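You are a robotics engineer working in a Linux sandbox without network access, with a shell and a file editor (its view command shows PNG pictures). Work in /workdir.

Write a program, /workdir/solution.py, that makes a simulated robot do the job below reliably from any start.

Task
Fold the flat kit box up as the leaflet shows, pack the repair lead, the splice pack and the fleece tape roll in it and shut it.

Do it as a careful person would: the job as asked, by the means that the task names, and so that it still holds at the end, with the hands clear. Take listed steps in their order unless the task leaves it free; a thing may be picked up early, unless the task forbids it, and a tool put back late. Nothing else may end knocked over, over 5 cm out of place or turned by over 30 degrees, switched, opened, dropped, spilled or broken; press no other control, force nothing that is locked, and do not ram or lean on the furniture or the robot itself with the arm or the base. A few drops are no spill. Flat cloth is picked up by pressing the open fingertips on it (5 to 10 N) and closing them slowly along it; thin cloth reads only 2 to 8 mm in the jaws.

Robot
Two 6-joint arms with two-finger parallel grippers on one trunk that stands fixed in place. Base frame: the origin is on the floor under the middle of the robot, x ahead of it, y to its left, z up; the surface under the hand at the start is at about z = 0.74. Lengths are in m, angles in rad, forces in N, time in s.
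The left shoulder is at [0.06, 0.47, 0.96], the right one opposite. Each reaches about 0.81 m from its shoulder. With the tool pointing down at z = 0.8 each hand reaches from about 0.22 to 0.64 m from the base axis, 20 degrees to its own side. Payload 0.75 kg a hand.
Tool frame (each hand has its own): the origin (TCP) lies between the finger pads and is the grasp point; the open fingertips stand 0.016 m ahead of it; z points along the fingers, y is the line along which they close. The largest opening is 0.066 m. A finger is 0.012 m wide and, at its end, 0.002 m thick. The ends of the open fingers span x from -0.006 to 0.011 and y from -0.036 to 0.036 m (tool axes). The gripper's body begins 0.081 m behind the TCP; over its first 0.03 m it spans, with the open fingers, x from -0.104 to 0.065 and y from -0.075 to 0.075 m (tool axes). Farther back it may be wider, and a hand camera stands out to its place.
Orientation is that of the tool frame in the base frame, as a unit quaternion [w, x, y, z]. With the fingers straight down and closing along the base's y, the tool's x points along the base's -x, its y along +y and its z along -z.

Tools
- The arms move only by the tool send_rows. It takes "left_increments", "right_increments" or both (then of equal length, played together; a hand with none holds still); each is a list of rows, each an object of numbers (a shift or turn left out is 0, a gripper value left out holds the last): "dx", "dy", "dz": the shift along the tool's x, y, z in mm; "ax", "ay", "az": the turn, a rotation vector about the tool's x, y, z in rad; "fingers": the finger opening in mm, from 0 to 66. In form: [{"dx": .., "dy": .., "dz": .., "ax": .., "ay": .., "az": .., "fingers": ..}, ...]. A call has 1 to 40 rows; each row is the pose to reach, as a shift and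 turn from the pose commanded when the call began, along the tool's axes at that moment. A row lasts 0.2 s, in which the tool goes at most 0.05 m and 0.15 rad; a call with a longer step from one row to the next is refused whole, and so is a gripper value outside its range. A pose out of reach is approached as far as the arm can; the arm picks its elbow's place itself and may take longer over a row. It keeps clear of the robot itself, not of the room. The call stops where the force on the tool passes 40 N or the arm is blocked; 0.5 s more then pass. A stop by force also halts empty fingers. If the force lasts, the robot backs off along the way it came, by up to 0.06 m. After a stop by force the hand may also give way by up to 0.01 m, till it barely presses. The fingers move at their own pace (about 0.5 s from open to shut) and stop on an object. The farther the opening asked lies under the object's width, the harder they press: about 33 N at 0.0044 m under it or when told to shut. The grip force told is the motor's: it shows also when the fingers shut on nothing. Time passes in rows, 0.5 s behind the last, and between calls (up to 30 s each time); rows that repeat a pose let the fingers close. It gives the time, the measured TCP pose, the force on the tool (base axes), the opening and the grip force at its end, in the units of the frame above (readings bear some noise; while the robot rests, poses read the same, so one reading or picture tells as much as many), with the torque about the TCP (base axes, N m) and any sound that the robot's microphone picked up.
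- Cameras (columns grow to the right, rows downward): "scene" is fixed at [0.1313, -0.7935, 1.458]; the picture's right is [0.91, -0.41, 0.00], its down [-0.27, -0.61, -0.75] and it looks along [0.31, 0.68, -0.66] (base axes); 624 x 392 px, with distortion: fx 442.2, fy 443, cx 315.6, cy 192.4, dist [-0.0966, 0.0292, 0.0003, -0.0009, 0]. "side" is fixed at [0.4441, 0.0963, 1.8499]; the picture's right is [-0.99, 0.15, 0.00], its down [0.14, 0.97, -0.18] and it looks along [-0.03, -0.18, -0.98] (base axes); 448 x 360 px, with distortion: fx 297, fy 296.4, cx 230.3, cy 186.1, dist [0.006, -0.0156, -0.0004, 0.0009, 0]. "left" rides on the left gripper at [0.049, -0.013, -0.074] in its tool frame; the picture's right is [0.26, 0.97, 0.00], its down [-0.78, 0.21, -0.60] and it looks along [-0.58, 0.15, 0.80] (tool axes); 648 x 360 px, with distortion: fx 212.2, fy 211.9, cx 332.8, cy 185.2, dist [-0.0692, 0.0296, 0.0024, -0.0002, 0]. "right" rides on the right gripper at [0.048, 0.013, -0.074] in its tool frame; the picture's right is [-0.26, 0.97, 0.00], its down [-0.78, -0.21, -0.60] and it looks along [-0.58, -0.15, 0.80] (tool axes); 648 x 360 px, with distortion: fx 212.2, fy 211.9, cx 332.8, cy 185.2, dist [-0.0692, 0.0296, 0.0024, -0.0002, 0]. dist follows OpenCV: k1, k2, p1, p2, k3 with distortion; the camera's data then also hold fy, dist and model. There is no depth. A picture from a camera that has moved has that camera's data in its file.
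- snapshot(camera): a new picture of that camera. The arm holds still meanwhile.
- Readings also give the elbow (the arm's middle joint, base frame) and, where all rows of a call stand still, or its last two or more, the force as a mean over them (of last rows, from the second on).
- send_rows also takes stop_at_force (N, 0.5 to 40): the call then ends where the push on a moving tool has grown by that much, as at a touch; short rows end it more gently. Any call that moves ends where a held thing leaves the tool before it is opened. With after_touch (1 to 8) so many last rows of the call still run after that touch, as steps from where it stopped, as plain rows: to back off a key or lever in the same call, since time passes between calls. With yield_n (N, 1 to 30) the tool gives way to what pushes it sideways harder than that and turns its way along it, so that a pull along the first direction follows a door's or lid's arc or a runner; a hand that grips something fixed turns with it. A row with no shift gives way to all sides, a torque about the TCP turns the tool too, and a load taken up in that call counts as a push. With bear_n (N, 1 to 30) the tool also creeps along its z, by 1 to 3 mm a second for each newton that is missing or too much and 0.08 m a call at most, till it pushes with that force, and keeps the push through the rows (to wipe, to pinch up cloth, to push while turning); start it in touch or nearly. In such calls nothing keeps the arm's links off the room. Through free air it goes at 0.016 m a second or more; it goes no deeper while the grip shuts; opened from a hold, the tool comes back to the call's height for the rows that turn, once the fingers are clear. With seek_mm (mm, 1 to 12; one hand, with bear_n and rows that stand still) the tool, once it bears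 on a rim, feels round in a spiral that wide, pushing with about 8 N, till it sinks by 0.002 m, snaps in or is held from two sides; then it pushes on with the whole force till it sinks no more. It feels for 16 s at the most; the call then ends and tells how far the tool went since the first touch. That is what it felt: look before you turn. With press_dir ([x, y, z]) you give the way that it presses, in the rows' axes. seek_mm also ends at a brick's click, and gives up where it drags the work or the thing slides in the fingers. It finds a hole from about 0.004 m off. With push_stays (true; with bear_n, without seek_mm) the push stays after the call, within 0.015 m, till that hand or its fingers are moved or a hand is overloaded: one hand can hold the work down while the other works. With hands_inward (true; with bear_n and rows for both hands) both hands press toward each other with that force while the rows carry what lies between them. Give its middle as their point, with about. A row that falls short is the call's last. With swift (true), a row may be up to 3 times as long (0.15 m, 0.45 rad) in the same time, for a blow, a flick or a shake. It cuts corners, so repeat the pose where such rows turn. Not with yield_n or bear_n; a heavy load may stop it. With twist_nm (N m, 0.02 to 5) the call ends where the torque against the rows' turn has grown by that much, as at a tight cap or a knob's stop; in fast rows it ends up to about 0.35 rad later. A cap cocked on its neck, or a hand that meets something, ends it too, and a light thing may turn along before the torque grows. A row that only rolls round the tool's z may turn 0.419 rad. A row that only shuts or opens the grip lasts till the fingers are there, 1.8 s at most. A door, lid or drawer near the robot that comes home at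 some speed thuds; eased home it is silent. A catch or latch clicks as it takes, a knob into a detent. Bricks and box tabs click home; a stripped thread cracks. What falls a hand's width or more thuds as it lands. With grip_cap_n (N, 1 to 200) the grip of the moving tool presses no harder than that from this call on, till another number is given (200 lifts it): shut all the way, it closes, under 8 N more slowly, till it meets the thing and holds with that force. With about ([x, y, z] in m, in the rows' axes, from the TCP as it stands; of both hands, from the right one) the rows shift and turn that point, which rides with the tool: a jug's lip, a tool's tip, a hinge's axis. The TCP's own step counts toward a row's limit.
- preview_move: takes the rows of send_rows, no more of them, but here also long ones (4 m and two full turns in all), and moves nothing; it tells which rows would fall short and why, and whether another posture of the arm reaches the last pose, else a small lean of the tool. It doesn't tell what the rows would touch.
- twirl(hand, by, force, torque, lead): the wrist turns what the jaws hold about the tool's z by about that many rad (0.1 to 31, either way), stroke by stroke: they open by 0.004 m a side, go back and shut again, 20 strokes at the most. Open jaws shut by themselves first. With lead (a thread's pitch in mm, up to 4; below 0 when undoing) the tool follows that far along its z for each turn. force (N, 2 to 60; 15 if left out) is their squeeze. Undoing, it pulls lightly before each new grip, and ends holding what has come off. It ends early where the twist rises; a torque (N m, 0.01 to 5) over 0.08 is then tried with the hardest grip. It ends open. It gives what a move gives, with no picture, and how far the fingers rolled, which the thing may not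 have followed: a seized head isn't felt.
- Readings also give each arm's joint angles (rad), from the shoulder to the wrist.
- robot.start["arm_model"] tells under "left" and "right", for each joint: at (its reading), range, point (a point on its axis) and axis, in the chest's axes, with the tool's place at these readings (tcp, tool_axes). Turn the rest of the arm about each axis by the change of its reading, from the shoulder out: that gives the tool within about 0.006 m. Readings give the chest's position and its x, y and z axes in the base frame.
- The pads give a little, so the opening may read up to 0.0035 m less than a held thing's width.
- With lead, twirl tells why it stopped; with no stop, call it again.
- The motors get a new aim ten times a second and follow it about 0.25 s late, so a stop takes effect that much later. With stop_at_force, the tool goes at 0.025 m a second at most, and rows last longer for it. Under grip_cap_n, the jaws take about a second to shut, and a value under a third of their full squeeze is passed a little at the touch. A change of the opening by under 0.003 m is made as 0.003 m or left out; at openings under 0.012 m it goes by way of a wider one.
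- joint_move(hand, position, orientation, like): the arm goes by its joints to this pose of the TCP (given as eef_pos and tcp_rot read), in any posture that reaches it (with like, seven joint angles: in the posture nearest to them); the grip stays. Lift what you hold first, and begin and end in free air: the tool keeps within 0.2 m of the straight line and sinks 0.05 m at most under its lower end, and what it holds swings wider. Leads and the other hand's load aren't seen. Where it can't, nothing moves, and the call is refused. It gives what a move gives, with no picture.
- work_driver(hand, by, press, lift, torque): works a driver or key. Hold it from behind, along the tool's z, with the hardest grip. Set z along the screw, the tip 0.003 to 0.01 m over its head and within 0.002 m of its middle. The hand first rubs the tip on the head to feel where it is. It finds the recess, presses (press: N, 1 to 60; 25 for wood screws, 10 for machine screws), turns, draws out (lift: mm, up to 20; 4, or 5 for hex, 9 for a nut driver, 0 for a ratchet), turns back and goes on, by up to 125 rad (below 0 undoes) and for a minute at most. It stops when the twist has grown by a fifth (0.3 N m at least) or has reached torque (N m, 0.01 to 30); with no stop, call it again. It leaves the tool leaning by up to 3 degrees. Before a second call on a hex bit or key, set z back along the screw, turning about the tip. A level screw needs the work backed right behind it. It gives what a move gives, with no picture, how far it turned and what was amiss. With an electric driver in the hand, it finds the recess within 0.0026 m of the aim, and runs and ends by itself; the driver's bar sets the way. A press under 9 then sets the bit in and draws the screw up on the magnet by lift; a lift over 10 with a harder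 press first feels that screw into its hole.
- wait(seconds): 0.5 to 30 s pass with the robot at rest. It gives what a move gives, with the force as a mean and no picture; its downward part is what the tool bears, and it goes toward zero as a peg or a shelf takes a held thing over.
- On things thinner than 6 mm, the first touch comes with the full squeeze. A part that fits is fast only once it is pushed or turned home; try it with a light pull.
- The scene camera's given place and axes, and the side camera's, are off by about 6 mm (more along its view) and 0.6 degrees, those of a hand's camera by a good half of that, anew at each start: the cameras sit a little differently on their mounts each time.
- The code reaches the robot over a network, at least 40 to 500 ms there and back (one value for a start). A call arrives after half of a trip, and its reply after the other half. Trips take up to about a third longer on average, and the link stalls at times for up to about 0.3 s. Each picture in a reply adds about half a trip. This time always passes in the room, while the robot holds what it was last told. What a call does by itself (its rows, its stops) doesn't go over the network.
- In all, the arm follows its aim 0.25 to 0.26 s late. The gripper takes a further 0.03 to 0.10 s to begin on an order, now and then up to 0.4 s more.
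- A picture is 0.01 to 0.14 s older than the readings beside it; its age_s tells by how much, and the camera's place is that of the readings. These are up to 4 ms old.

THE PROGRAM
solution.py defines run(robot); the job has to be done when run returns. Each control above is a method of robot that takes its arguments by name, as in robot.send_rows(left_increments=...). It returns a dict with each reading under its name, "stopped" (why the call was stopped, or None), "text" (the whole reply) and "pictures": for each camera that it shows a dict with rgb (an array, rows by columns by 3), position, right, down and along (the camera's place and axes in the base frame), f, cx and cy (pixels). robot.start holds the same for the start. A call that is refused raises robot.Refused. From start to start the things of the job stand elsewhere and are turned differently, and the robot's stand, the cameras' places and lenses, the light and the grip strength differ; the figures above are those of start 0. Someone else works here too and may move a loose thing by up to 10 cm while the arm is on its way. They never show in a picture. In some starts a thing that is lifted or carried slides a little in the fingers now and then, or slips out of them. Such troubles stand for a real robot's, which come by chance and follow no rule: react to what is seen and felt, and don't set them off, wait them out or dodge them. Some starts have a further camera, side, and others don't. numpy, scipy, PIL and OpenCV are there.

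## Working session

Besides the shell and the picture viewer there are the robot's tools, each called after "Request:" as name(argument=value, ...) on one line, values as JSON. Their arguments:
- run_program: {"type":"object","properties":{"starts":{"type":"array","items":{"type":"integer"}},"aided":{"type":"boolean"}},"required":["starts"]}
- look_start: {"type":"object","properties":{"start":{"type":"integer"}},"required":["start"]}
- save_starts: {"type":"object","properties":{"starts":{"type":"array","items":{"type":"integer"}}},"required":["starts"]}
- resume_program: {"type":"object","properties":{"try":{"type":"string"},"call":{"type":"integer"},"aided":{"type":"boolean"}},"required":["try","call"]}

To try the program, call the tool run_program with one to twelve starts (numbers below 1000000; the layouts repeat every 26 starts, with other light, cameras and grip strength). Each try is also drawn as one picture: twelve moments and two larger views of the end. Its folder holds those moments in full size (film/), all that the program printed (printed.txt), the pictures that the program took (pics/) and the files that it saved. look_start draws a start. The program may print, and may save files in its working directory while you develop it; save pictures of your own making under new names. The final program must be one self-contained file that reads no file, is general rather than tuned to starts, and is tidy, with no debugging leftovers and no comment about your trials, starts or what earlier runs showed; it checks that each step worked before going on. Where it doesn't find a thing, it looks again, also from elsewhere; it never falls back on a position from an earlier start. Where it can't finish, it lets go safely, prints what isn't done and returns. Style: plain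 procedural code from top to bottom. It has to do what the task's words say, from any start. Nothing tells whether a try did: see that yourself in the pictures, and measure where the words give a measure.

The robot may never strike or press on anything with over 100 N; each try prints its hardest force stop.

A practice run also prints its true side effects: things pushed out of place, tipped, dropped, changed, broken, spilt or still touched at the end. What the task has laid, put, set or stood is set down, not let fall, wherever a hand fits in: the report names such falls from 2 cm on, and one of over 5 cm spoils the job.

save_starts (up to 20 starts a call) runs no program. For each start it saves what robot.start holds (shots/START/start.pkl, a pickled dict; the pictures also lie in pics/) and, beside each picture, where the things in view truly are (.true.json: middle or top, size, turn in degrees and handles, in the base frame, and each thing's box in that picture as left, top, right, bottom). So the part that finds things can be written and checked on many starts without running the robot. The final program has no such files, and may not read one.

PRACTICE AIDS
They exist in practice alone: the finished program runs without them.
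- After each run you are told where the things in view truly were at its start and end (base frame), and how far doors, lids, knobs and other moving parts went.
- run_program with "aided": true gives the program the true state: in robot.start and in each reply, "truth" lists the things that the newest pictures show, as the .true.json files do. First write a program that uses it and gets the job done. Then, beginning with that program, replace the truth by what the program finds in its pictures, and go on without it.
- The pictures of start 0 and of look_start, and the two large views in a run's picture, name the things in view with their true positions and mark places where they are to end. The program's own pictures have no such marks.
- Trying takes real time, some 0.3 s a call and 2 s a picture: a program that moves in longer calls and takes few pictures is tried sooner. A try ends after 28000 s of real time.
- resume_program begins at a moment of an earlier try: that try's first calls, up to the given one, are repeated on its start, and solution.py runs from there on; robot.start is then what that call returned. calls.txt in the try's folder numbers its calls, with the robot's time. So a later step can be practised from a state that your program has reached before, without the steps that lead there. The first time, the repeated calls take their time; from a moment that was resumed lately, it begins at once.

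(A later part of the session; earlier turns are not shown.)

```bash
cd /workdir && cat src/job.py src/dev.py; cat b.sh tw.sh sm.sh mk.py; for i in 4 5 6; do echo "--- t$i"; cat src/t$i.py; done
```

```text
def find_box():
    """Finds the blank, and calibrates the arms and their cameras on its outline."""
    pics = [prepare(pic, name, W['now']) for name, pic in W['now']['pictures'].items()]
    W['box'] = find_blank(pics)
    if W['box'] is not None:
        calibrate(pics, (30, 25, 20, 12, 8, 5, 4, 3, 3))
    W['aim'] = {h: (*tip(h), 66) for h in HANDS}
    for x, y, z, yaw, roll, pitch in ((0.36, 0.2, 0.92, 1.5, 0, 0), (0.46, 0.16, 0.88, 2.2, 0.2, 0.3), (0.36, 0.16, 0.86, 0.6, -0.3, 0.1),
                                      (0.40, 0.2, 0.90, 1.5, 0.5, 0.3), (0.40, 0.16, 0.85, 1.5, -0.5, 0)):
        follow({h: [(vec(x, -SIGN[h] * y, z), rz(SIGN[h] * yaw) @ ry(-pitch) @ rx(SIGN[h] * roll) @ np.diag([-1.0, 1, -1]), 66)]
                for h in HANDS}, 0.04, 0.13)
        for h in HANDS:
            learn_lag(h)
        pics += [snap(h) for h in HANDS]
    if W['box'] is None:
        W['box'] = find_blank(pics)
        if W['box'] is None:
            return False
        calibrate(pics, (30, 25))
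    misses = calibrate(pics, (20, 12, 8, 5, 4, 3, 3, 3))
    note_cal(misses)
    W['aim'] = {h: (*tip(h), 66) for h in HANDS}
    W['front'], W['back'] = take_sides()
    return len(misses) > 8 and np.median([miss for _, _, miss in misses]) < 1


def make_room():
    search(list(THINGS))
    clear_way(False)
    survey()
    return keep_station(FOLDING, 0.43) and clear_way(True)


def fold_sides():
    survey()
    return crease_up(W['front'], 'near side', 144, 78) and crease_up(W['front'], 'far side', 151, 78)


def fold_ears():
    for h, end in ((W['front'], ' front ear'), (W['back'], ' back ear')):
        for attempt in range(4):
            open_ears = [side + end for side in ('near', 'far') if W['fold'][side + end] < 68]
            if not open_ears:
                break
            if attempt == 3:
                return False
            keep_station(FOLDING)
            travel({h: lookout(h, 0, 260)})
            hold_down(other(h), 0, -end_of(h) * 40)
            for name in open_ears:
                fold_ear(h, name, 140 if h == W['front'] else 152)
            if h == W['back']:
                right_side(h, 1)
                right_side(h, -1)
            travel({h: lookout(h, 0, 200)}, 70)
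            survey({'near side': (60, 96), 'far side': (60, 96), **dict.fromkeys(open_ears, (-30, 104))})
    return True


def fold_front():
    h = W['front']
    for attempt in range(4):
        keep_station(FOLDING)
        if W['fold']['front'] > 25:
            break
        raise_front(h)
        survey({'front': (0, 70)})
    travel({h: lookout(h, 0, 260)}, 130)
    if W['fold']['front'] <= 25 or not grip_wall(other(h), -1, 45):
        return False
    stand_front(h)
    roll_front(h)
    locked = lock_front(h)
    for hand in HANDS:
        move(hand, W['aim'][hand][0], None, 30, push={hand: np.zeros(3)})
    rise(HANDS)
    W['fold'].update({'front': 90, 'top': 82, 'inner': 98, 'near side': 90, 'far side': 90, 'near front ear': 90, 'far front ear': 90})
    survey()
    return locked


def fold_lid_flaps():
    h = W['back']
    return crease_up(h, 'near wing', 153, 85) and crease_up(h, 'far wing', 153, 85) and crease_up(h, 'flap', 105, 50)


def lift_lid():
    h, holder = W['back'], W['front']
    for attempt in range(3):
        keep_station(FOLDING)
        raised = raise_lid(h)
        follow({h: [(at(0, 440, 170), None, None)]})
        step_aside(h)
        if raised:
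            carry_box(holder, station(PACKING))
        let_go(holder, 36)
        shift_box(PACKING)
        if W['fold']['back'] > 25:
            return True
    return False


def pack_things():
    tape_end = 1 if local(approach(W['things'].get('fleece tape roll', (0.4, -0.4)))[1])[1] > 0 else -1
    W['ends'] = {'fleece tape roll': tape_end, 'splice pack': -tape_end}
    vain_searches = 0
    for attempt in range(20):
        name = next((name for name in THINGS if not packed(name)), None)
        if not name:
            return True
        for h in HANDS:
            if name not in W['things'] or h != approach(W['things'][name])[0]:
                step_aside(h)
        if not inspect(name) or crowded(name):
            in_front = name in W['things'] and local(approach(W['things'][name])[1])[1] < 0
            shift_box(BACKED_OFF if in_front else LIFTING)
            set_aside(name)
            shift_box(PACKING)
            vain_searches += name not in W['things']
            if vain_searches == 3:
                return False
            continue
        h = None if packed(name) else pick(name)
        if h:
            step_aside(other(h))
            look([other(h)])
            put(h, name, slot(name, h), 3)
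            check_box(h, name)
    return False


def shut_box():
    h, holder = W['back'], W['front']
    for attempt in range(5):
        if W['fold']['back'] + W['fold']['lid'] < 150:
            shift_box(PACKING)
            if W['fold']['back'] < 20 and not lift_lid():
                return False
            if not grip_front(holder):
                let_go(holder, 36)
                continue
            shut_lid(h)
        tuck(holder)
        if lid_is_shut():
            return True
    return False


STEPS = (('find the box', find_box), ('make room for the blank', make_room), ('fold the sides up', fold_sides),
         ('fold the ears in', fold_ears), ('roll the front wall and lock it', fold_front),
         ('crease the wings and the flap', fold_lid_flaps), ('raise the back wall and the lid', lift_lid),
         ('pack the three things', pack_things), ('shut the lid', shut_box))


def stand_clear():
    """Opens the fingers and takes both hands away from the work."""
    for h in HANDS:
        let_go(h, min(opening(h) + 25, 66))
        step_aside(h)


def run(robot):
    begin(robot)
    done = 0
    try:
        while done < len(STEPS) and STEPS[done][1]():
            done += 1
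    except robot.Refused as refusal:
        print('A move was refused:', refusal)
    if done:
        stand_clear()
    if done < len(STEPS):
        print('Not done: ' + '; '.join(what for what, _ in STEPS[done:]))
    else:
        print('The box is folded, packed and shut.')
QUIET=False
SHORT={'inner wall':'in','wall top':'top','front wall':'fw','back wall':'bw','lid':'lid','lid flap':'flap'}
def slim(r):
    return {k: v for k, v in r.items() if k not in ('pictures', 'arm_model')}
def note_move(r, options):
    W['calls']=W.get('calls',0)+1
    LOG.append(('move', dict(W['cmd']), slim(r), options, W['calls']))
    extra = [l for l in r['text'].split('\n') if not l.startswith(('left_', 'right_', 'clock', 'chest', 'left joints', 'right joints','stops so far'))]
    if (extra or r['stopped']) and 'left the tool' not in r['text']: print('  call', W['calls'], ' '.join(extra).replace('(the readings are from after the stop)','').replace('; the commanded pose is now the measured one','').replace('the force on the tool passed its limit','force')[:200])
def note_snap(name, r):
    W['calls']=W.get('calls',0)+1
    if 'truth' in r: W.setdefault('truth',{}).update({t['name'].replace('flat kit box ', ''): dict(t,call=W['calls']) for t in r['truth']})
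    LOG.append(('snap', name, r['pictures'][name], slim(W['now']), r.get('truth'), W['calls'], W.get('tag'), state()))
def state():
    return pickle.loads(pickle.dumps({k:v for k,v in W.items() if k not in ('robot','now','pics')}))
def angles(fresh=0):
    T=W.get('truth',{}); out=[]; W.setdefault('far',1)
    for n,t in T.items():
        if 'now' in t and t['call']>=fresh and abs(t['now'])>0.9:
            w=n.split(); k=SHORT.get(n) or ('N' if (w[0]=='right')==(W['far']<0) else 'F')+''.join(x[0] for x in w[1:])
            out.append('%s=%.0f'%(k,t['now']))
    b=T.get('flat kit box')
    return ' '.join(sorted(out))+(' |%d %d %d %d t%d'%(*(np.array(b['centre'])*1e3).round(),b['yaw'],b['tilt']) if b else '')
def show(tag,*hands,cams=('side',)):
    W['tag']=tag; c=W['calls']+1
    for n in cams*(not QUIET): snap(n if n in W['cal'] else 'scene')
    print(tag,'#%d'%W['calls'],*['%s%s%s w%.0f'%(h[0],local(tip(h)[0]).round(0),(way(1,0,0)@np.array(W['now'][h+'_wrist_force']),way(0,1,0)@np.array(W['now'][h+'_wrist_force']),W['now'][h+'_wrist_force'][2])*np.ones(3)//1,W['now'][h+'_grip_width']*1e3) for h in hands],angles(c))
def save():
    pickle.dump(LOG, open('log.pkl', 'wb'))
_print=print; TRACE=[]
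def print(*a): TRACE.append(' '.join(map(str,a)))
def run(robot):
    try:
        begin(robot); W['calls']=0; LOG.append(('start',robot.start)); main()
    finally:
        save(); open('trace.txt','w').write('\n'.join(TRACE)+'\n')
def steps(first=0,last=99):
    out=[]
    for k,(what,step) in enumerate(STEPS):
        if first<=k<=last:
            print('== %d %s #%d t%.0f'%(k,what,W['calls'],W['now']['clock'])); ok=step()
            W['tag']='after %d'%k; snap('scene'); W['tag']=''; print('==',ok,angles(W['calls']))
            out.append('%d#%d'%(k,W['calls']))
            if not ok: out.append('FAILED '+what); break
    if last>=8: stand_clear(); W['tag']='end'; snap('scene'); print('== end',angles(W['calls']))
    _print(*out,'t%.0f'%W['now']['clock'],'stops',sum('stopped in' in l for l in TRACE))
def note_cal(m): print('cal',len(m),np.median([x[2] for x in m]),W['box']*1e3)
def note_spot(n,s,p):
    t=W.get('truth',{}).get(n)
    print('  spot #%d %s %.2f'%(W['calls'],n[:6],s),(p[:2]*1e3).round(),'%.0f'%np.degrees(p[2]),*(('d',((p[:2]-t['centre'][:2])*1e3).round(),'z%.0f t%d'%(t['centre'][2]*1e3,t['tilt'])) if t else ()))
def peek(h, only=None):
    if QUIET: return ''
    c=W['calls']+1; W['tag']=''; snap(h)
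    s=angles(c).split(' |')[0].split()
    return ' '.join(x for x in s if x.split('=')[0] in W.get('watch',[x.split('=')[0]]))
TN={'inner':'inner wall','top':'wall top','front':'front wall','back':'back wall','lid':'lid','flap':'lid flap'}
def tname(n):
    if n in TN: return TN[n]
    w=n.split(); return ('right ' if (w[0]=='near')==(W['far']<0) else 'left ')+' '.join(w[1:]).replace('wing','lid wing')
def true_fold(n):
    t=W.get('truth',{}).get(tname(n)); return '%.0f%s'%(t['now'],'' if t['call']>W['calls']-3 else '?') if t else '-'
def note_wait(): W['calls']+=1
def note(tag,h): print('  %s #%d w%.1f g%.0f F%.0f'%(tag,W['calls'],opening(h),felt(h)[2],np.linalg.norm(felt(h)[0])))
def note_fit(q,names):
    b=W.get('truth',{}).get('flat kit box')
    print('fit #%d q%.2f'%(W['calls'],q),'%.0f %.0f %.1f'%(*W['box'][:2]*1e3,np.degrees(W['box'][2])),'d%.0f %.0f %.1f'%(*(W['box'][:2]-b['centre'][:2])*1e3,(np.degrees(W['box'][2])-b['yaw']+180)%360-180) if b else '',*['%s %.0f/%s'%(''.join(x[:2] for x in n.split()),W['fold'][n],true_fold(n)) for n in names])
    LOG.append(('state',W['calls'],state()))
def resume(run, call):
    for e in pickle.load(open('/workdir/runs/%s/log.pkl'%run,'rb')):
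        if e[0]=='snap' and e[5]==call: W.update(e[7]); W['now']=e[3]
        if e[0]=='state' and e[1]==call: W.update(e[2])
    assert W['calls']==call
    return W['front'],W['back']
def _cloud():
    pts=[]
    for (x0,x1),(y0,y1),(z0,z1) in [((-28,28),(-76,76),(-105,-72)),((25,61),(-25,25),(-92,-70)),((-115,-40),(-23,23),(-152,-92)),((-35,35),(-35,35),(-230,-105)),((-26,26),(-50,50),(-72,-45)),((-8,12),(-36,36),(-45,16))]:
        g=np.stack(np.meshgrid(*[np.linspace(a,b,int((b-a)/14)+2) for a,b in ((x0,x1),(y0,y1),(z0,z1))]),-1).reshape(-1,3)
        pts.append(g[(g==[x0,y0,z0]).any(1)|(g==[x1,y1,z1]).any(1)])
    return np.vstack(pts)/1e3
CLOUD=_cloud(); _send=send
def send(paths,**o):
    from scipy.spatial import cKDTree
    n=max(map(len,paths.values())); worst=1
    def real(h,p,R): return fk(h,bent(ik(h,p,R),W['cal'][h]))
    for i in list(range(0,n,3))+[n-1]:
        P=[real(h,*(paths[h][min(i,len(paths[h])-1)][:2] if h in paths else W['cmd'][h])) for h in HANDS]
        if np.linalg.norm(P[0][0]-P[1][0])<0.3:
            worst=min(worst,cKDTree(P[0][0]+CLOUD@P[0][1].T).query(P[1][0]+CLOUD@P[1][1].T,distance_upper_bound=0.03)[0].min())
    if worst<0.012: print('  NEAR %.0f call %d'%(worst*1e3,W['calls']+1))
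    far=max(stretch(h,*x[:2]) for h in paths for x in paths[h])
    if far>0.597: print('  STRETCH %.3f call %d'%(far,W['calls']+1))
    Q=np.array([ik(h,*x[:2]) for h in paths for x in paths[h]])
    if Q[:,4].min()<0.2 or np.abs(Q[:,5]).max()>2.95 or Q[:,1].max()>1.21: print('  JOINT q5 %.2f q6 %.2f q2 %.2f call %d'%(Q[:,4].min(),np.abs(Q[:,5]).max(),Q[:,1].max(),W['calls']+1))
    return _send(paths,**o)

def auto(prefix, first, last=8):
    """Resumes whichever logged start of a run has a step boundary at the present clock."""
    import glob
    for d in glob.glob('/workdir/runs/%s_start*'%prefix):
        m=re.search(r'== %d .* #(\d+) t(\d+)'%first,open(d+'/trace.txt').read())
        if m and abs(int(m[2])-W['now']['clock'])<1.5: resume(d.split('/')[-1],int(m[1])); return steps(first,last)
    raise RuntimeError('no such moment %s'%W['now']['clock'])

def quiet():
    global QUIET; QUIET=True
def note_resync(d,h):
    if np.abs(d).max()>0.012: note('resync %s' % (d*1e3).round(), h)

def unproject(pic, uv):
    K = np.array([[pic['f'], 0, pic['cx']], [0, pic['fy'], pic['cy']], [0, 0, 1]])
    xy = cv2.undistortPointsIter(np.reshape(uv, (-1, 1, 2)).astype(float), K, np.array(pic['dist'], float),
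                                 None, None, (3, 30, 1e-9)).reshape(-1, 2)
    return np.c_[xy, np.ones(len(xy))]


#!/bin/bash
cd /workdir; cat src/geo.py src/cal.py src/mot.py src/trk.py src/see.py src/fold.py src/lid.py src/pack.py src/job.py src/dev.py > solution.py
if [ -f "$1" ]; then cat "$1" >> solution.py; else printf 'def main():\n    %s\n' "$1" >> solution.py; fi; python3 -m py_compile solution.py
#!/bin/bash
cut -c1-230 runs/$1/trace.txt | sed 's/Ffe=[0-9]* //; s/Nfe=[0-9]* //; s/[FN]s=[0-9]* //g; s/fw=[0-9]* //; s/in=[0-9]* //; s/top=[0-9]* //; s/[FN]be=[0-9]* //g; s/\.//g; s/  */ /g'
#!/bin/bash
# one-glance summary of runs: sm.sh NNN
for d in runs/$1_*; do echo "### $d"; python3 - $d <<'P'
import sys,re
o=[]
for l in open(sys.argv[1]+'/trace.txt'):
    l=l.strip()
    if re.match(r'== \d',l): o.append('\n[%s %s]'%(l[3],l.split()[-2]))
    elif l.startswith('== F'): o.append('FAIL '+l[8:])
    elif l.startswith('fit'):
        m=re.findall(r'(\w+ -?\d+/\S+)',l); q=float(l.split()[2][1:])
        if m or q<0.5: o.append(' '.join(x.replace(' ','') if '?' not in x and '/-' not in x else x.replace(' ','').split('/')[0] for x in m)+(' q%.2f%s'%(q,l.split()[1]) if q<0.5 else '')+';')
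    elif l.startswith('call'): o.append('!%s:%s'%(l.split()[1],'reach' if 'out of reach' in l else 'click' if 'click' in l else 'thud' if 'thud' in l else ' '.join(l.split()[2:])[-38:]))
    elif l.startswith(('NEAR','JOINT','STRETCH')): o.append(l[0]+l.split()[-1])
    elif l.startswith(('drag','grip','put')): o.append(l.split()[0]+(':'+l.split()[1][0] if l[0]!='d' else ''))
print(' '.join(o).strip()); print(l)
P
done
"""Builds the clean solution.py from src."""
import re
text=''
for f in ('geo','cal','mot','trk','see','fold','lid','pack','job'):
    text+=open('/workdir/src/%s.py'%f).read().strip('\n')+'\n\n\n'
out=[]
for l in text.split('\n'):
    if re.match(r"\s*(note\w*|show)\(",l) or l.startswith(('import pickle','LOG =','np.set_printoptions')): continue
    out.append(l)
text='\n'.join(out).rstrip('\n')+'\n'
open('/workdir/solution.py','w').write(text)
compile(text,'solution.py','exec')
--- t4
def main():
    holder,h=resume('069_start107',332)
    keep_station(FOLDING)
    raise_lid(h)
    follow({h: [(at(0, 460, 200), None, None)]})
    W['fold'].update(back=36,lid=-1.5)
    for name in LID_FLAPS:
        carry_box(holder, station(0.0)+[0,0,SIGN[h]*LID_FLAPS[name][3]])
        bear(holder,-UP*8)
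        view_lid(h,{'back': (20, 50)})
        bend_in(h,name)
        view_lid(h,{'back': (20, 50), name: (0, 104)})
        if name!='flap':
            crimp(h,name)
            view_lid(h,{'back': (20, 50), name: (0, 104)})
        bear(holder,UP*0)
    show('end',h,holder)
--- t5
def main():
    holder,h=resume('069_start107',332)
    LID_FLAPS.update({'far wing':((129,314,0),(-0.29,-0.96),155,0),'near wing':((-129,314,0),(0.29,-0.96),155,0.32)})
    keep_station(FOLDING)
    raise_lid(h)
    follow({h: [(at(0, 460, 200), None, None)]})
    W['fold'].update(back=36,lid=-1.5)
    for name in LID_FLAPS:
        carry_box(holder, station(0.0)+[0,0,SIGN[h]*LID_FLAPS[name][3]])
        bear(holder,-UP*8)
        view_lid(h,{'back': (20, 50), 'flap': (-30,10)})
        bend_in(h,name)
        view_lid(h,{'back': (20, 50), name: (0, 104)})
        bear(holder,UP*0)
    show('end',h,holder)
--- t6
def main():
    holder,h=resume('083_start107',416)
    let_go(holder,36)
    shift_box(PACKING)
    grip_front(holder)
    shut_lid(h)
    tuck(holder)
    print(lid_is_shut())
```

```bash
cd /workdir && cat src/fold.py
```

```text
def felt(h):
    return np.array(W['now'][h + '_wrist_force']), np.array(W['now'][h + '_moment']), W['now'][h + '_grasp_force']


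def opening(h):
    return W['now'][h + '_grip_width'] * 1e3


def pause(seconds):
    W['now'] = W['robot'].wait(seconds=seconds)
    note_wait()


def end_of(h):
    """-1 for the hand at the box's front, +1 for the hand at its lid."""
    return -1 if h == W['front'] else 1


def other(h):
    return HANDS[h == HANDS[0]]


def rise(hands, height=90):
    routes = {h: [above(W['aim'][h], max(0, height - local(W['aim'][h][0])[2]))] for h in hands}
    follow(routes, 0.04, push={h: np.zeros(3) for h in hands})
    for h in hands:
        learn_lag(h)


def travel(goals, height=110):
    """Lifts the hands, carries them across and lowers them to their goals."""
    routes = {}
    for h, goal in goals.items():
        routes[h] = [above(pose, max(0, height - local(pose[0])[2])) for pose in (W['aim'][h], goal)] + [goal]
    return follow(routes, 0.045, 0.14, push={h: np.zeros(3) for h in goals})


def lookout(h, b=0, apart=150):
    """A pose from which the hand's camera sees the box around b, and that leaves the other hand room there."""
    s = end_of(h)
    p, R = at(0, b + s * apart, 150), tool(0, -s * 15, s * 90)
    return p - unit(p - SHOULDER[h]) * [1.2, 1.2, 0] * max(0, stretch(h, p - R @ TIP, R) - 0.57), R, 66


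def refit(pics, ranges):
    fit_box(pics, (), (20, 12, 7), ranges)
    for name, (low, high) in ranges.items():
        find_fold(pics, name, low, high)
    return fit_box(pics, ranges, (6, 4, 3))


def look(hands, ranges={}):
    """Refits the box to new pictures; ranges gives the creases that have moved and the angles between which they lie."""
    pics, before = [snap(h) for h in hands], (W['box'], dict(W['fold']))
    quality = refit(pics, ranges)
    if quality < 0.45:
        near = W['box'], W['fold']
        W['box'], W['fold'] = before
        seek_box(pics + [snap('scene')])
        again = refit(pics, ranges)
        note_fit(again, ranges)
        if again < quality + 0.05:
            W['box'], W['fold'] = near
        quality = max(quality, again)
    note_fit(quality, ranges)
    return quality


def survey(ranges={}, b=0):
    travel({h: lookout(h, b) for h in HANDS})
    return look(HANDS, ranges)


# The box's stations, in m from the robot's middle toward the hand at its front.
FOLDING, LIFTING, PACKING, BACKED_OFF = 0.05, 0.135, 0.0, -0.08


def station(offset, x=0.40):
    """The box's pose square in front of the robot, so far toward the hand at its front."""
    return vec(x, -offset * SIGN[W['front']], np.round(W['box'][2] / np.pi) * np.pi)


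def slide_box(goal, force, front_rows, lid_rows, half_width):
    """Slides the blank under both hands' fingertips."""
    start, spots = W['box'].copy(), {}
    for h in HANDS:
        rows = np.linspace(*(front_rows if h == W['front'] else lid_rows), 8)
        grid = np.array([(x, y, 3) for x in np.linspace(-half_width, half_width, 8) for y in rows]) / 1e3
        off = [np.linalg.norm((placed(box, grid)[:, :2] - [0.38, -0.2 * SIGN[h]]) * [2, 1], axis=1) for box in (start, goal)]
        spots[h] = grid[np.max(off, 0).argmin()]
    poses = {h: [(placed(box, spots[h]), rz(box[2] - start[2]) @ tool(0, 0, 90 * end_of(h)), 20)
                 for box in np.linspace(start, goal, 8)] for h in HANDS}
    travel({h: above(poses[h][0], 30) for h in HANDS})
    land({h: poses[h][0] for h in HANDS}, (16, 8))
    follow({h: poses[h][:1] for h in HANDS}, push={h: -UP * force for h in HANDS})
    offsets = {h: miss_by(h) for h in HANDS}
    poses = {h: [above(pose, min(0, offsets[h][2] * 1e3)) for pose in poses[h]] for h in HANDS}
    follow({h: poses[h][1:] for h in HANDS}, step=0.015)
    follow({h: [(poses[h][-1][0] + (offsets[h] - miss_by(h)) * [1, 1, 0], None, None)] for h in HANDS}, step=0.005)
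    rise(HANDS)
    W['box'] = goal


def stands_at(goal):
    return np.abs((W['box'] - goal) / [0.012, 0.018, 0.06]).max() < 1


def keep_station(offset, x=0.40):
    """Slides the blank to where the hands can work on it."""
    goal, flat = station(offset, x), max(W['fold'].values()) < 10
    for force in (11, 13, 15, 17, 13, 15):
        if not stands_at(goal):
            slide_box(goal, force, *(((-170, -20), (190, 330), 70) if flat else ((-20, 0), (240, 260), 10)))
            survey()
    return stands_at(goal)


def jaws(crease, tilt, width, inset):
    """The pose with one fingertip on the card behind a crease, and the other toward its flap, raised by tilt degrees."""
    out = way(*crease['out'], 0)
    R = rv(np.cross(out, UP) * np.radians(tilt)) @ tool(0, 0, -90)
    return by_finger(at(*crease['place'], 3) - out * inset / 1e3, R, -out, width)


def feel_bench(h, crease, width, inset):
    """With the inner finger bearing on the card, tilts the hand till the outer one touches the bench."""
    axis, moments = np.cross(way(*crease['out'], 0), UP), []
    for tilt in np.r_[-0.5, -1, np.arange(-1.5, -5.1, -0.33)]:
        move(h, *jaws(crease, tilt, width, inset))
        moments.append(felt(h)[1] @ axis)
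        if len(moments) > 2 and moments[-1] > np.median(moments[1:-1]) + 0.25:
            break
    note('bench %.1f' % tilt, h)
    return tilt


def prise(h, name, force):
    """Clamps a flat flap between its edge and a fingertip that bears on the card behind its crease, and rocks it up."""
    crease, start = CREASES[name], np.radians(max(W['fold'][name], 0))
    length = crease['length']
    inset = 60 - length * np.cos(start)
    travel({h: above(jaws(crease, 1, 66, inset), 60), other(h): lookout(other(h), crease['place'][1], 300)}, 90)
    land({h: jaws(crease, 1, 66, inset)})
    bear(h, -UP * force)
    first, slack = feel_bench(h, crease, 66, inset), 0
    for tilts in ([first] * 7, np.r_[np.linspace(first, 2, 4), 4, 6, 8], np.linspace(10, 22, 6), np.linspace(25, 42, 7)):
        widths = inset * np.cos(np.radians(tilts)) + np.sqrt(length ** 2 - (inset * np.sin(np.radians(tilts))) ** 2) + slack
        done = follow({h: [(*jaws(crease, tilt, width, inset)[:2], width - 18) for tilt, width in zip(tilts, widths)]},
                      push={h: -UP * force}, grip_cap_n=15)
        slack += opening(h) - widths[-1] - 1
        note('prise %.0f %.1f P%.0f' % (tilts[-1], slack, force), h)
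        force -= max(0, np.linalg.norm(felt(h)[0]) - 34) + 6 * (tilts[-1] > 20)
        if not done or slack < -inset - 9:
            break
    if done:
        follow({h: [jaws(crease, tilts[-1] * 0.8, width, inset) for width in np.linspace(opening(h), 66, 4)]}, push={h: -UP * 7})
    let_go(h, 66)


def let_go(h, width):
    follow({h: [(W['aim'][h][0], None, width)] * 2}, push={h: np.zeros(3)})
    rise([h], 80)


def lever(h, name):
    """Pins a flat flap to the bench, and swings the rest of the box up about its crease by a side wall."""
    crease, holder = CREASES[name], other(h)
    out, (side, b, lean, share) = way(*crease['out'], 0), crease['handle']
    pivot, axis = at(*crease['place'], 1.5), np.cross(UP, out)
    pin = at(*crease['place'], 5) + out * 0.013, tool(*crease['lean']), 0
    travel({h: lookout(h, b, 260)})
    if grip_wall(holder, side, b, lean):
        travel({h: above(pin, 60)}, 80)
        land({h: pin}, (16, 8))
        bear(h, -UP * 16)
        p, R, _ = W['aim'][holder]
        arc = [(pivot + rv(axis * t) @ (p - pivot) + UP * 0.004 * t, rv(axis * t * share) @ R, 0)
               for t in np.radians(np.linspace(0, crease.get('swing', 45), 10))]
        follow({holder: arc}, step=0.015)
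        note('lever %s' % peek(h), holder)
        pause(6)
        follow({holder: arc[:-4:-1]}, step=0.015)
        follow({h: [(pin[0] + out * 0.03 - pin[1][:, 2] * 0.06, None, None)]}, push={h: np.zeros(3)})
        learn_lag(h)
        follow({holder: arc[-4::-1]}, step=0.015)
    let_go(holder, 30)


def press_home(h, normal, within=0.001):
    """Raises the push along a normal until the fingertips have got where they were sent."""
    for attempt in range(3):
        short = -miss_by(h) @ normal
        if short < within:
            return
        q = read_joints(h)
        give = (jacobian(h, q)[:3] @ strain(h, q, normal)) @ normal
        bear(h, W['push'][h] + normal * min(0.9 * short / give, 4))


def sweep(h, name, top):
    """Takes a raised flap's edge with the inside of one finger, and carries it over to the angle top."""
    crease, start = CREASES[name], W['fold'][name]
    out, length, (a, b) = way(*crease['out'], 0), crease['length'], crease['place']
    R = tool(*crease['lean'])

    def pose(angle, r, lower=0):
        c, s = np.cos(np.radians(angle)), np.sin(np.radians(angle))
        return by_finger(at(a, b, max(1.5 + r * s - 1.5 * c - lower, 0.5) + 5 * abs(R[2, 0])) + out * (r * c + 1.5 * s) / 1e3, R, out, 66)

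    def normal(angle):
        return UP * np.cos(np.radians(angle)) - out * np.sin(np.radians(angle))
    first = pose(start, length, 15)
    clear = (first[0] + out * (0.008 + start / 1e4), R, 66)
    travel({h: above(clear, 45)}, 80)
    land({h: clear}, (20, 9))
    if start < 55:
        follow({h: [first]}, step=0.004, push={h: -out * 8})
        follow({h: [pose(t, length, 12) for t in np.arange(start, 55, 6)]}, step=0.008, push={h: UP * 2 - out * 8})
        note('lift %s' % peek(other(h)), h)
    for low, high in ((55, 80), (80, 110), (110, 140), (140, 180)):
        angles = np.linspace(low, min(high, top), 5)[1:]
        if low < top and start < high:
            follow({h: [pose(t, length - 12) for t in angles]}, step=0.008, push={h: normal(angles.mean()) * 4})
    press_home(h, normal(top))
    note('top %s' % peek(other(h)), h)
    pause(10)
    back = [pose(t, length - 12) for t in np.arange(top - 15, top * 0.6 - 25, -15)]
    follow({h: back + [(back[-1][0] + out * 0.012, R, 66)]}, push={h: np.zeros(3)})
    rise([h], 70)


def crease_up(h, name, top, enough):
    """Bends a flap far over, so that it springs back to the angle wanted."""
    crease = CREASES[name]
    for attempt in range(10):
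        if W['fold'][name] > enough:
            return True
        keep_station(*crease['station'])
        if W['fold'][name] < 13:
            lever(h, name) if 'handle' in crease else prise(h, name, (25, 27, 23)[attempt % 3])
            ranges = {name: (0, 40)}
        else:
            travel({h: lookout(h, crease['hold'], 230)})
            hold_down(other(h), -12 * crease['out'][0], crease['hold'], 20)
            sweep(h, name, top)
            travel({h: lookout(h, crease['hold'], 230)}, 70)
            ranges = {name: (0, 104), **{NAMES[k]: (-28, 0) for k in family([name])[1:]}}
            W['fold'].update({ear: -13 for ear in ranges if ear != name})
        survey(ranges, crease['view'])
    return False


def hold_down(h, a, b, force=18):
    """Presses the card onto the bench with both fingertips, leaning away from the other hand."""
    pose = at(a, b, 5.5), tool(0, -end_of(h) * 35, end_of(h) * 90), 60
    travel({h: above(pose, 60)})
    for push in (force, force - 3, force - 6):
        if land({h: pose}, (16, 8)) and bear(h, -UP * push / 2) and bear(h, -UP * push):
            break


def fold_ear(h, name, top):
    """Sweeps an ear inward with the tip of the outer finger, low down so that the side wall stays as it is."""
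    e, s = end_of(h), PANELS[PANELS[name][0]][2][0]
    R = tool(0, -e * 35, e * 90)

    def pose(angle, z=13):
        t = np.radians(angle)
        return by_finger(at(s * (103 - 46 * np.sin(t) + 2 * np.cos(t)), e * (102 + 46 * np.cos(t) + 2 * np.sin(t)), z), R, way(s, 0, 0), 66)
    start = np.clip(W['fold'][name] - 26, -60, -30)
    travel({h: pose(start, 70)}, 80)
    land({h: pose(start)}, (45, 20, 10))
    follow({h: [pose(k) for k in np.linspace(start, top, 20)]}, step=0.01)
    pause(10)
    follow({h: [pose(k) for k in np.arange(top - 20, 40, -20)] + [pose(40), pose(40, 70)]}, step=0.02)
    note('ear %s' % peek(h), h)


def right_side(h, s):
    """Nudges a side wall upright again."""
    e = end_of(h)

    def pose(a, z):
        return by_finger(at(s * a, e * 40, z), tool(0, -e * 30, e * 90), way(s, 0, 0), 66)
    travel({h: pose(126, 70)}, 80)
    land({h: pose(126, 30)}, (15,))
    follow({h: [pose(101, 30), pose(101, 30)]}, step=0.008, push={h: way(-s * 8, 0, 0)})
    note('side %s' % peek(h), h)
    follow({h: [pose(124, 30), pose(124, 70)]}, push={h: np.zeros(3)})


def grip_wall(h, s, b, lean=30):
    """Takes a raised side wall between the fingers."""
    pose = at(s * 103, b, 24), tool(0, -end_of(h) * lean, end_of(h) * 90), 36
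    travel({h: above(pose, 50)})
    land({h: pose}, (20, 8))
    follow({h: [(pose[0], None, 0)] * 4}, grip_cap_n=200)
    note('wall', h)
    return 1 < opening(h) < 5


def roll_point(front, bend, r):
    """Where (b, z) the inner wall's outer face lies r mm from its crease, with the front wall and the roll at these angles."""
    t = np.radians([front, front + min(bend, 90), front + bend])
    return vec(-101.5, 1.5) + vec(-np.cos(t) @ [48, 6.7, r] - 1.5 * np.sin(t[2]), np.sin(t) @ [48, 6.7, r] - 1.5 * np.cos(t[2]))


def pusher(point, lean, width, a=0):
    """The pose that puts the tip of the finger toward the lid at (b, z), the hand leaning to the front."""
    return by_finger(at(a, *point), tool(0, lean, 180), way(0, 1, 0), width)


def lifter(point, a=0):
    """The pose that puts the tip of the lower finger at (b, z), so that its inner face is a ramp."""
    return by_finger(at(a, *point), tool(0, 45, 180), way(0, -1, 0), 66)


def raise_front(h):
    """Slips a finger under the inner wall's end while the other hand tilts the box, and bends the front wall up."""
    holder = other(h)
    travel({h: above(lifter((-224, 9), -10), 55), holder: lookout(holder, 0, 200)}, 90)
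    land({h: lifter((-224, 9), -10)}, (20, 10))
    if grip_wall(holder, -1, 45):
        held = W['aim'][holder]
        follow({holder: [above(held, 46)]}, step=0.008)
        note('tilt %s' % peek(h), h)
        move(h, *lifter((-184, 9), -10), step=0.005)
        note('under %s' % peek(h), h)
        follow({h: [lifter((-184, 24), -10)], holder: [held]}, step=0.004, push={holder: -UP * 8})
        note('down %s' % peek(holder), h)
        follow({h: [lifter(roll_point(front, 0, 27)) for front in range(20, 86, 8)]}, step=0.008)
        note('raise %s' % peek(holder), h)
        pause(4)
        follow({h: [lifter(roll_point(front, 0, 27)) for front in (70, 55, 40, 25)] + [lifter((-225, 40))]})
    let_go(holder, 30)


def stand_front(h):
    """Pushes the half-raised front wall upright against the ears."""
    start = int(W['fold']['front']) - 12
    travel({h: pusher((-225, roll_point(start, 0, 45.5)[1] - 14), 42, 0)}, 130)
    correct(h)
    follow({h: [pusher(roll_point(front, 0, 45.5) + [6, -14], 42, 0) for front in np.linspace(start, 65, 5)]}, step=0.008)
    note('stand %s' % peek(other(h)), h)
    follow({h: [pusher(roll_point(front, 0, r), 42, 0) for front, r in ((76, 30), (84, 24), (91, 24))]}, step=0.008, push={h: way(0, 3, 0)})
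    note('stand %s' % peek(other(h)), h)


def roll_front(h):
    """Rolls the inner wall over the ears and down into the box, with the other finger outside the front wall."""
    for bend, r, force in [(15, 24, 7), (30, 24, 8), (45, 24, 8), (60, 28, 8), (75, 32, 8), (90, 35, 8),
                           (105, 36, 8), (120, 36, 8), (135, 35, 8), (150, 34, 6)]:
        point, t = roll_point(91, bend, r), np.radians(min(bend, 100))
        lean = np.clip(np.degrees(np.arctan2(point[1] - 41, point[0] + 103)), -8, 42)
        width = (point[0] + 103) * np.cos(np.radians(lean)) + (point[1] - (41 if lean > -8 else 50)) * np.sin(np.radians(lean))
        width += max(0, 75 - bend) / 4
        p, R, _ = pusher(point, lean, width)
        follow({h: [(p, R, max(0, width - max(0, bend - 80) / 25))]}, step=0.004,
               push={h: way(0, max(force * np.cos(t), 6), -force * np.sin(t))}, grip_cap_n=200)
        note('roll %d %.0f %s' % (bend, width, peek(other(h))), h)


def lock_front(h):
    """Pinches the inner wall against the front wall and rocks it, so that its tabs ride over the floor and into their slots."""
    def pose(z, width, lean=0):
        return by_finger(at(0, -97, z), tool(0, lean, 180), way(0, -1, 0), width)
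    W['clicks'] = 0
    follow({h: [pose(20, 33, -4), pose(9, 36)]}, step=0.004, push={h: way(0, 3, 0)})
    for width in (28, 22, 16, 10, 0):
        follow({h: [(*pose(9, max(width, 10))[:2], width)] * 3}, step=0.004)
        note('close %d %s' % (width, peek(other(h))), h)
    for lean in (3, 6, 9, 12, 0, -4, -8) * 6:
        if W['clicks'] < 2 and (lean <= 3 or opening(h) > 9.3):
            follow({h: [(*pose(9, max(opening(h) - 3, 8), lean)[:2], 0)] * 3}, step=0.004)
            note('lean %d %s' % (lean, peek(other(h))), h)
    follow({h: [(*pose(9, 8)[:2], 0)]}, step=0.004)
    return W['clicks'] >= 2


# For each flap: the way it lies, its length and a place on its crease (mm), the lean of the hand that sweeps it, where the
# card is held down and looked at, the box's station meanwhile, and the grip on a side wall by which it is levered.
CREASES = {
    'near side': dict(out=(-1, 0), length=48.4, place=(-101.5, -50), lean=(7, 28, -90), hold=5, view=0,
                      station=(FOLDING, 0.43)),
    'far side': dict(out=(1, 0), length=48.4, place=(101.5, -50), lean=(-7, 28, -90), hold=5, view=0,
                     station=(FOLDING, 0.40), handle=(-1, 45, 30, 1)),
    'near wing': dict(out=(-1, 0), length=40.3, place=(-97, 250), lean=(7, -28, 90), hold=195, view=190,
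                      station=(LIFTING, 0.435), handle=(1, -50, 0, 1)),
    'far wing': dict(out=(1, 0), length=40.3, place=(97, 250), lean=(-7, -28, 90), hold=195, view=190,
                     station=(LIFTING, 0.40), handle=(-1, -10, 15, 1)),
    'flap': dict(out=(0, 1), length=42, place=(0, 342.7), lean=(0, -18, 180), hold=215, view=240,
                 station=(LIFTING, 0.40), handle=(-1, 25, 30, 0.6), swing=40)}
```

```bash
cd /workdir && cat src/trk.py
```

```text
def both(half):
    return half + [(-a, b) for a, b in half[::-1]]


# Each panel of the blank, in mm: the panel it hangs on, its crease's distance from the floor's middle,
# the way it lies from that crease, and its outline.
PANELS = {
    'floor': (None, 0, (0, 0), both([(101.5, -101.5), (101.5, 101.5)])),
    'front': ('floor', 101.5, (0, -1), both([(102.5, -101.5), (102.5, -149.5)])),
    'top': ('front', 149.5, (0, -1), both([(99, -149.5), (99, -156.2)])),
    'inner': ('top', 156.2, (0, -1), both([(99, -156.2), (96.2, -201.7), (72.5, -201.7), (71, -204.7), (39.5, -204.7), (38, -201.7)])),
    'back': ('floor', 101.5, (0, 1), both([(102.5, 101.5), (102.5, 149.7)])),
    'lid': ('back', 149.7, (0, 1), both([(98.3, 149.7), (98.3, 342.7)])),
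    'flap': ('lid', 342.7, (0, 1), both([(93, 342.7), (80.8, 384.7)]))}
for side, s in (('near', -1), ('far', 1)):
    PANELS[side + ' side'] = ('floor', 101.5, (s, 0), np.array([(101.5, -98.2), (149.9, -98.2), (149.9, 98.2), (101.5, 98.2)]) * [s, 1])
    PANELS[side + ' front ear'] = (side + ' side', 98.2, (0, -1), np.array(
        [(104.5, -98.2), (104.5, -157.2), (137.9, -157.2), (147.9, -138.1), (147.9, -98.2)]) * [s, 1])
    PANELS[side + ' back ear'] = (side + ' side', 98.2, (0, 1), np.array(
        [(104.5, 98.2), (104.5, 155.5), (137.9, 155.5), (147.9, 136.1), (147.9, 98.2)]) * [s, 1])
    PANELS[side + ' wing'] = ('lid', 97, (s, 0), np.array(
        [(97, 157.7), (98.5, 157.7), (111.2, 162.9), (122.7, 175.1), (137.3, 200.7), (137.3, 322.4), (97, 338.5)]) * [s, 1])
NAMES = list(PANELS)
SLOT = np.array([(38, -96.8), (73, -96.8), (73, -92.8), (38, -92.8)])


def panel_samples():
    """Points along the panels' edges, their outward normals and their panels; and a map of the flat blank's panels."""
    points, normals, owners, chart = [], [], [], np.full((1300, 700), -1, np.int16)
    shapes = [(k, np.array(PANELS[name][3], float), 1) for k, name in enumerate(NAMES)]
    for k, corners, solid in shapes + [(0, SLOT * [s, 1], -1) for s in (1, -1)]:
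        cv2.fillPoly(chart, [np.round(corners * 2 + [350, 450]).astype(np.int32)], k if solid > 0 else -1)
        turning = solid * np.sign(cv2.contourArea(corners.astype(np.float32), True))
        for a, b in zip(corners, np.roll(corners, -1, 0)):
            length = np.linalg.norm(b - a)
            t = (b - a) / length
            for s in np.linspace(3, length - 3, max(2, int(length / 6))) if length > 10 else ():
                points.append([*(a + t * s), 0])
                normals.append(vec(t[1], -t[0], 0) * turning)
                owners.append(k)
    return np.array(points), np.array(normals), np.array(owners), chart


EDGE_POINTS, EDGE_NORMALS, EDGE_OWNERS, CHART = panel_samples()


def frames(state):
    """For each panel the turn and shift that take its flat mid-plane (mm) to its place in the room (m)."""
    turns, shifts = [rz(state[2]) * [W['far'], 1, 1] / 1e3], [vec(state[0], state[1], TABLE + CARD / 2)]
    for name, angle in zip(NAMES[1:], state[3:]):
        parent, distance, out = PANELS[name][:3]
        out, k = vec(*out, 0), NAMES.index(parent)
        R = (np.eye(3) + (np.cos(angle) - 1) * (np.outer(out, out) + np.outer(UP, UP))
             + np.sin(angle) * (np.outer(UP, out) - np.outer(out, UP)))
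        shifts.append(shifts[k] + turns[k] @ (out - R @ out) * distance)
        turns.append(turns[k] @ R)
    return np.array(turns), np.array(shifts)


def box_state(changes={}):
    return np.r_[W['box'], np.radians([changes.get(name, W['fold'][name]) for name in NAMES[1:]])]


def in_room(state, points, owners):
    turns, shifts = frames(state)
    return np.einsum('nij,nj->ni', turns[owners], points) + shifts[owners]


def first_hit(state, eye, targets):
    """Which panel a ray from the eye to each target meets first (-1: none), and at what share of the way."""
    turns, shifts = frames(state)
    start = np.einsum('kji,kj->ki', turns, eye - shifts) * 1e6
    ray = np.einsum('kji,nj->nki', turns, targets - eye) * 1e6
    share = -start[:, 2] / np.where(np.abs(ray[..., 2]) < 1e-9, 1e-9, ray[..., 2])
    spot = np.clip((start[:, :2] + ray[..., :2] * share[..., None]) * 2 + [350.5, 450.5], 0, [699, 1299]).astype(int)
    share = np.where((CHART[spot[..., 1], spot[..., 0]] == np.arange(len(NAMES))) & (share > 0), share, np.inf)
    return np.where(np.isfinite(share.min(1)), share.argmin(1), -1), share.min(1)


def visible_edges(pic, state):
    """The edge points that the picture should show, their pixels and normals, and whether card lies behind them."""
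    c, R = camera(pic)
    middle = in_room(state, EDGE_POINTS, EDGE_OWNERS)
    ahead = in_room(state, EDGE_POINTS + np.cross(UP, EDGE_NORMALS), EDGE_OWNERS) - middle
    across = np.cross(ahead, middle - c)
    across /= np.linalg.norm(across, axis=1)[:, None] + 1e-12
    flat = np.einsum('nji,nj->ni', frames(state)[0][EDGE_OWNERS], across) * 1e3
    facing = (flat * EDGE_NORMALS).sum(1)
    across, flat = across * np.sign(facing)[:, None], flat * np.sign(facing)[:, None]
    points = EDGE_POINTS + np.outer(np.sign(flat[:, 2]), UP) * 1.5
    rim = in_room(state, points, EDGE_OWNERS)
    q = (rim - c) @ R
    uv = project(pic, q)
    along = project(pic, (rim + ahead - c) @ R) - uv
    n = along[:, ::-1] * [1, -1] / (np.linalg.norm(along, axis=1)[:, None] + 1e-9)
    n *= np.sign(((project(pic, (rim + across * 1e-3 - c) @ R) - uv) * n).sum(1))[:, None]
    behind, share = first_hit(state, c, middle + across * 0.0025)
    seen = in_view(pic, q, uv, 5) & (first_hit(state, c, middle)[1] > 0.985) & (share > 1.08)
    return points[seen], EDGE_OWNERS[seen], uv[seen], n[seen], behind[seen] >= 0


def own_arms(pic):
    """The dark pixels that may be the robot's hands, in front of the card."""
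    dark = pic['value'] < 45
    if pic['name'] in HANDS:
        (c, M), fingers = mount(pic['name'], W['cal'][pic['name']]), np.zeros(dark.shape, np.uint8)
        for side in (1, -1):
            corners = [(0.0035 + x * (0.008 + 0.4 * d), side * (pic['opening'] / 2 - 0.002 + y * (0.007 + 0.5 * d)), 0.018 - d)
                       for d in (0, 0.04, 0.075) for x in (-1, 1) for y in (0, 1)]
            cv2.fillConvexPoly(fingers, cv2.convexHull(project(pic, (corners - c) @ M).astype(np.int32)), 1)
        dark &= fingers > 0
    return dark.astype(np.float32)


def edge_strength(pic, uv, n, on_card, reach):
    """How much the picture looks like the card's edge at each step along the normals."""
    if 'arms' not in pic:
        pic['arms'] = own_arms(pic)
    s = np.arange(-reach - 4, reach + 4.01, 0.5)
    line = uv[:, None] + n[:, None] * s[None, :, None]
    warm, shade = sample(pic['tan'], line), np.log(sample(pic['red'], line) + 20)
    card = np.maximum(warm[:, :-16], warm[:, 4:-12]) > 0.07
    against_bench = (warm[:, 6:-10] - warm[:, 10:-6]) * (np.minimum(warm[:, 12:-4], warm[:, 16:]) < 0.04) * (sample(pic['arms'], line)[:, 16:] < 0.5)
    against_card = 0.5 * np.abs(shade[:, 6:-10] - shade[:, 10:-6]) * (warm[:, 16:] > 0.07)
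    return np.where(on_card[:, None], against_card, against_bench) * card, s[8:-8]


def family(names):
    """The numbers of these panels and of all that hang on them."""
    members = []
    for k, name in enumerate(NAMES):
        if name in names or (k and NAMES.index(PANELS[name][0]) in members):
            members.append(k)
    return members


def fit_box(pics, loose=(), reaches=(14, 9, 5, 3), unknown=()):
    """Fits the box's place and its creases' angles to the edges in the pictures; loose creases may have moved far."""
    state = mean = box_state()
    spread = np.r_[0.01, 0.01, 0.05, [0.3 if name in loose else 0.01 for name in NAMES[1:]]]
    for reach in reaches:
        A, b, found, wanted = np.diag(spread ** -2.0), (mean - state) / spread ** 2, 0, 1
        for pic in pics:
            points, owners, uv, n, on_card = visible_edges(pic, state)
            if len(points) < 10:
                continue
            ok, shift = peak(*edge_strength(pic, uv, n, on_card, reach), 0.07)
            ok &= ~np.isin(owners, family(unknown))
            if ok.sum() < 10:
                continue
            c, R = camera(pic)
            target = (uv + n * shift[:, None])[ok]
            r, J = linearise(lambda y: ((project(pic, (in_room(y, points[ok], owners[ok]) - c) @ R) - target) * n[ok]).sum(1), state)
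            w = np.where(on_card[ok], 0.3, 1) / (1 + (r / max(1, reach / 4)) ** 2) / max(2, reach / 2) ** 2
            A, b = A + J.T @ (J * w[:, None]), b - J.T @ (w * r)
            found, wanted = found + (np.abs(r) < 2).sum(), wanted + len(points)
        state = state + np.linalg.solve(A, b)
    W['box'], W['fold'] = state[:3], dict(zip(NAMES[1:], np.degrees(state[3:])))
    return found / wanted


def find_fold(pics, name, low, high):
    """Sets a crease to the angle at which its panel's edges agree best with the pictures."""
    angles, scores = np.arange(low, high + 1, 2.0), []
    for angle in angles:
        W['fold'][name] = angle
        scores.append(0)
        for pic in pics:
            _, owners, uv, n, on_card = visible_edges(pic, box_state())
            own = np.isin(owners, family([name]))
            if own.any():
                strength = edge_strength(pic, uv[own], n[own], on_card[own], 2)[0].max(1)
                scores[-1] += (np.minimum(strength, 0.2) - 0.03).sum()
    W['fold'][name] = angles[np.argmax(scores)]
    return max(scores)


def seek_box(pics):
    """Sets the box to the place nearby at which its panels cover the most card and the least bench in the pictures."""
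    rows, cols = np.nonzero(CHART[::40, ::40] >= 0)
    points = in_room(box_state(), np.c_[cols * 20 - 175, rows * 20 - 225, 0 * rows], CHART[rows * 40, cols * 40]) - at(0, 0, 0)
    shifts = np.array([(x, y, 0) for x in range(-120, 121, 8) for y in range(-120, 121, 8)]) / 1e3
    cards = [((pic['warm'] > 0.1) * (pic['red'] > 60) - 2 * (pic['warm'] < -0.12) * (pic['value'] > 60)).astype(np.float32) for pic in pics]
    best = (-np.inf, None)
    for turn in np.radians(np.arange(-30, 31, 3)):
        score = 0
        for pic, card in zip(pics, cards):
            c, R = camera(pic)
            q = (points @ rz(turn).T + at(0, 0, 0) + shifts[:, None] - c) @ R
            uv = project(pic, q)
            score = score + (sample(card, uv) * in_view(pic, q, uv)).sum(1)
        if score.max() > best[0]:
            best = (score.max(), W['box'] + [*shifts[score.argmax(), :2], turn])
    W['box'] = best[1]
```

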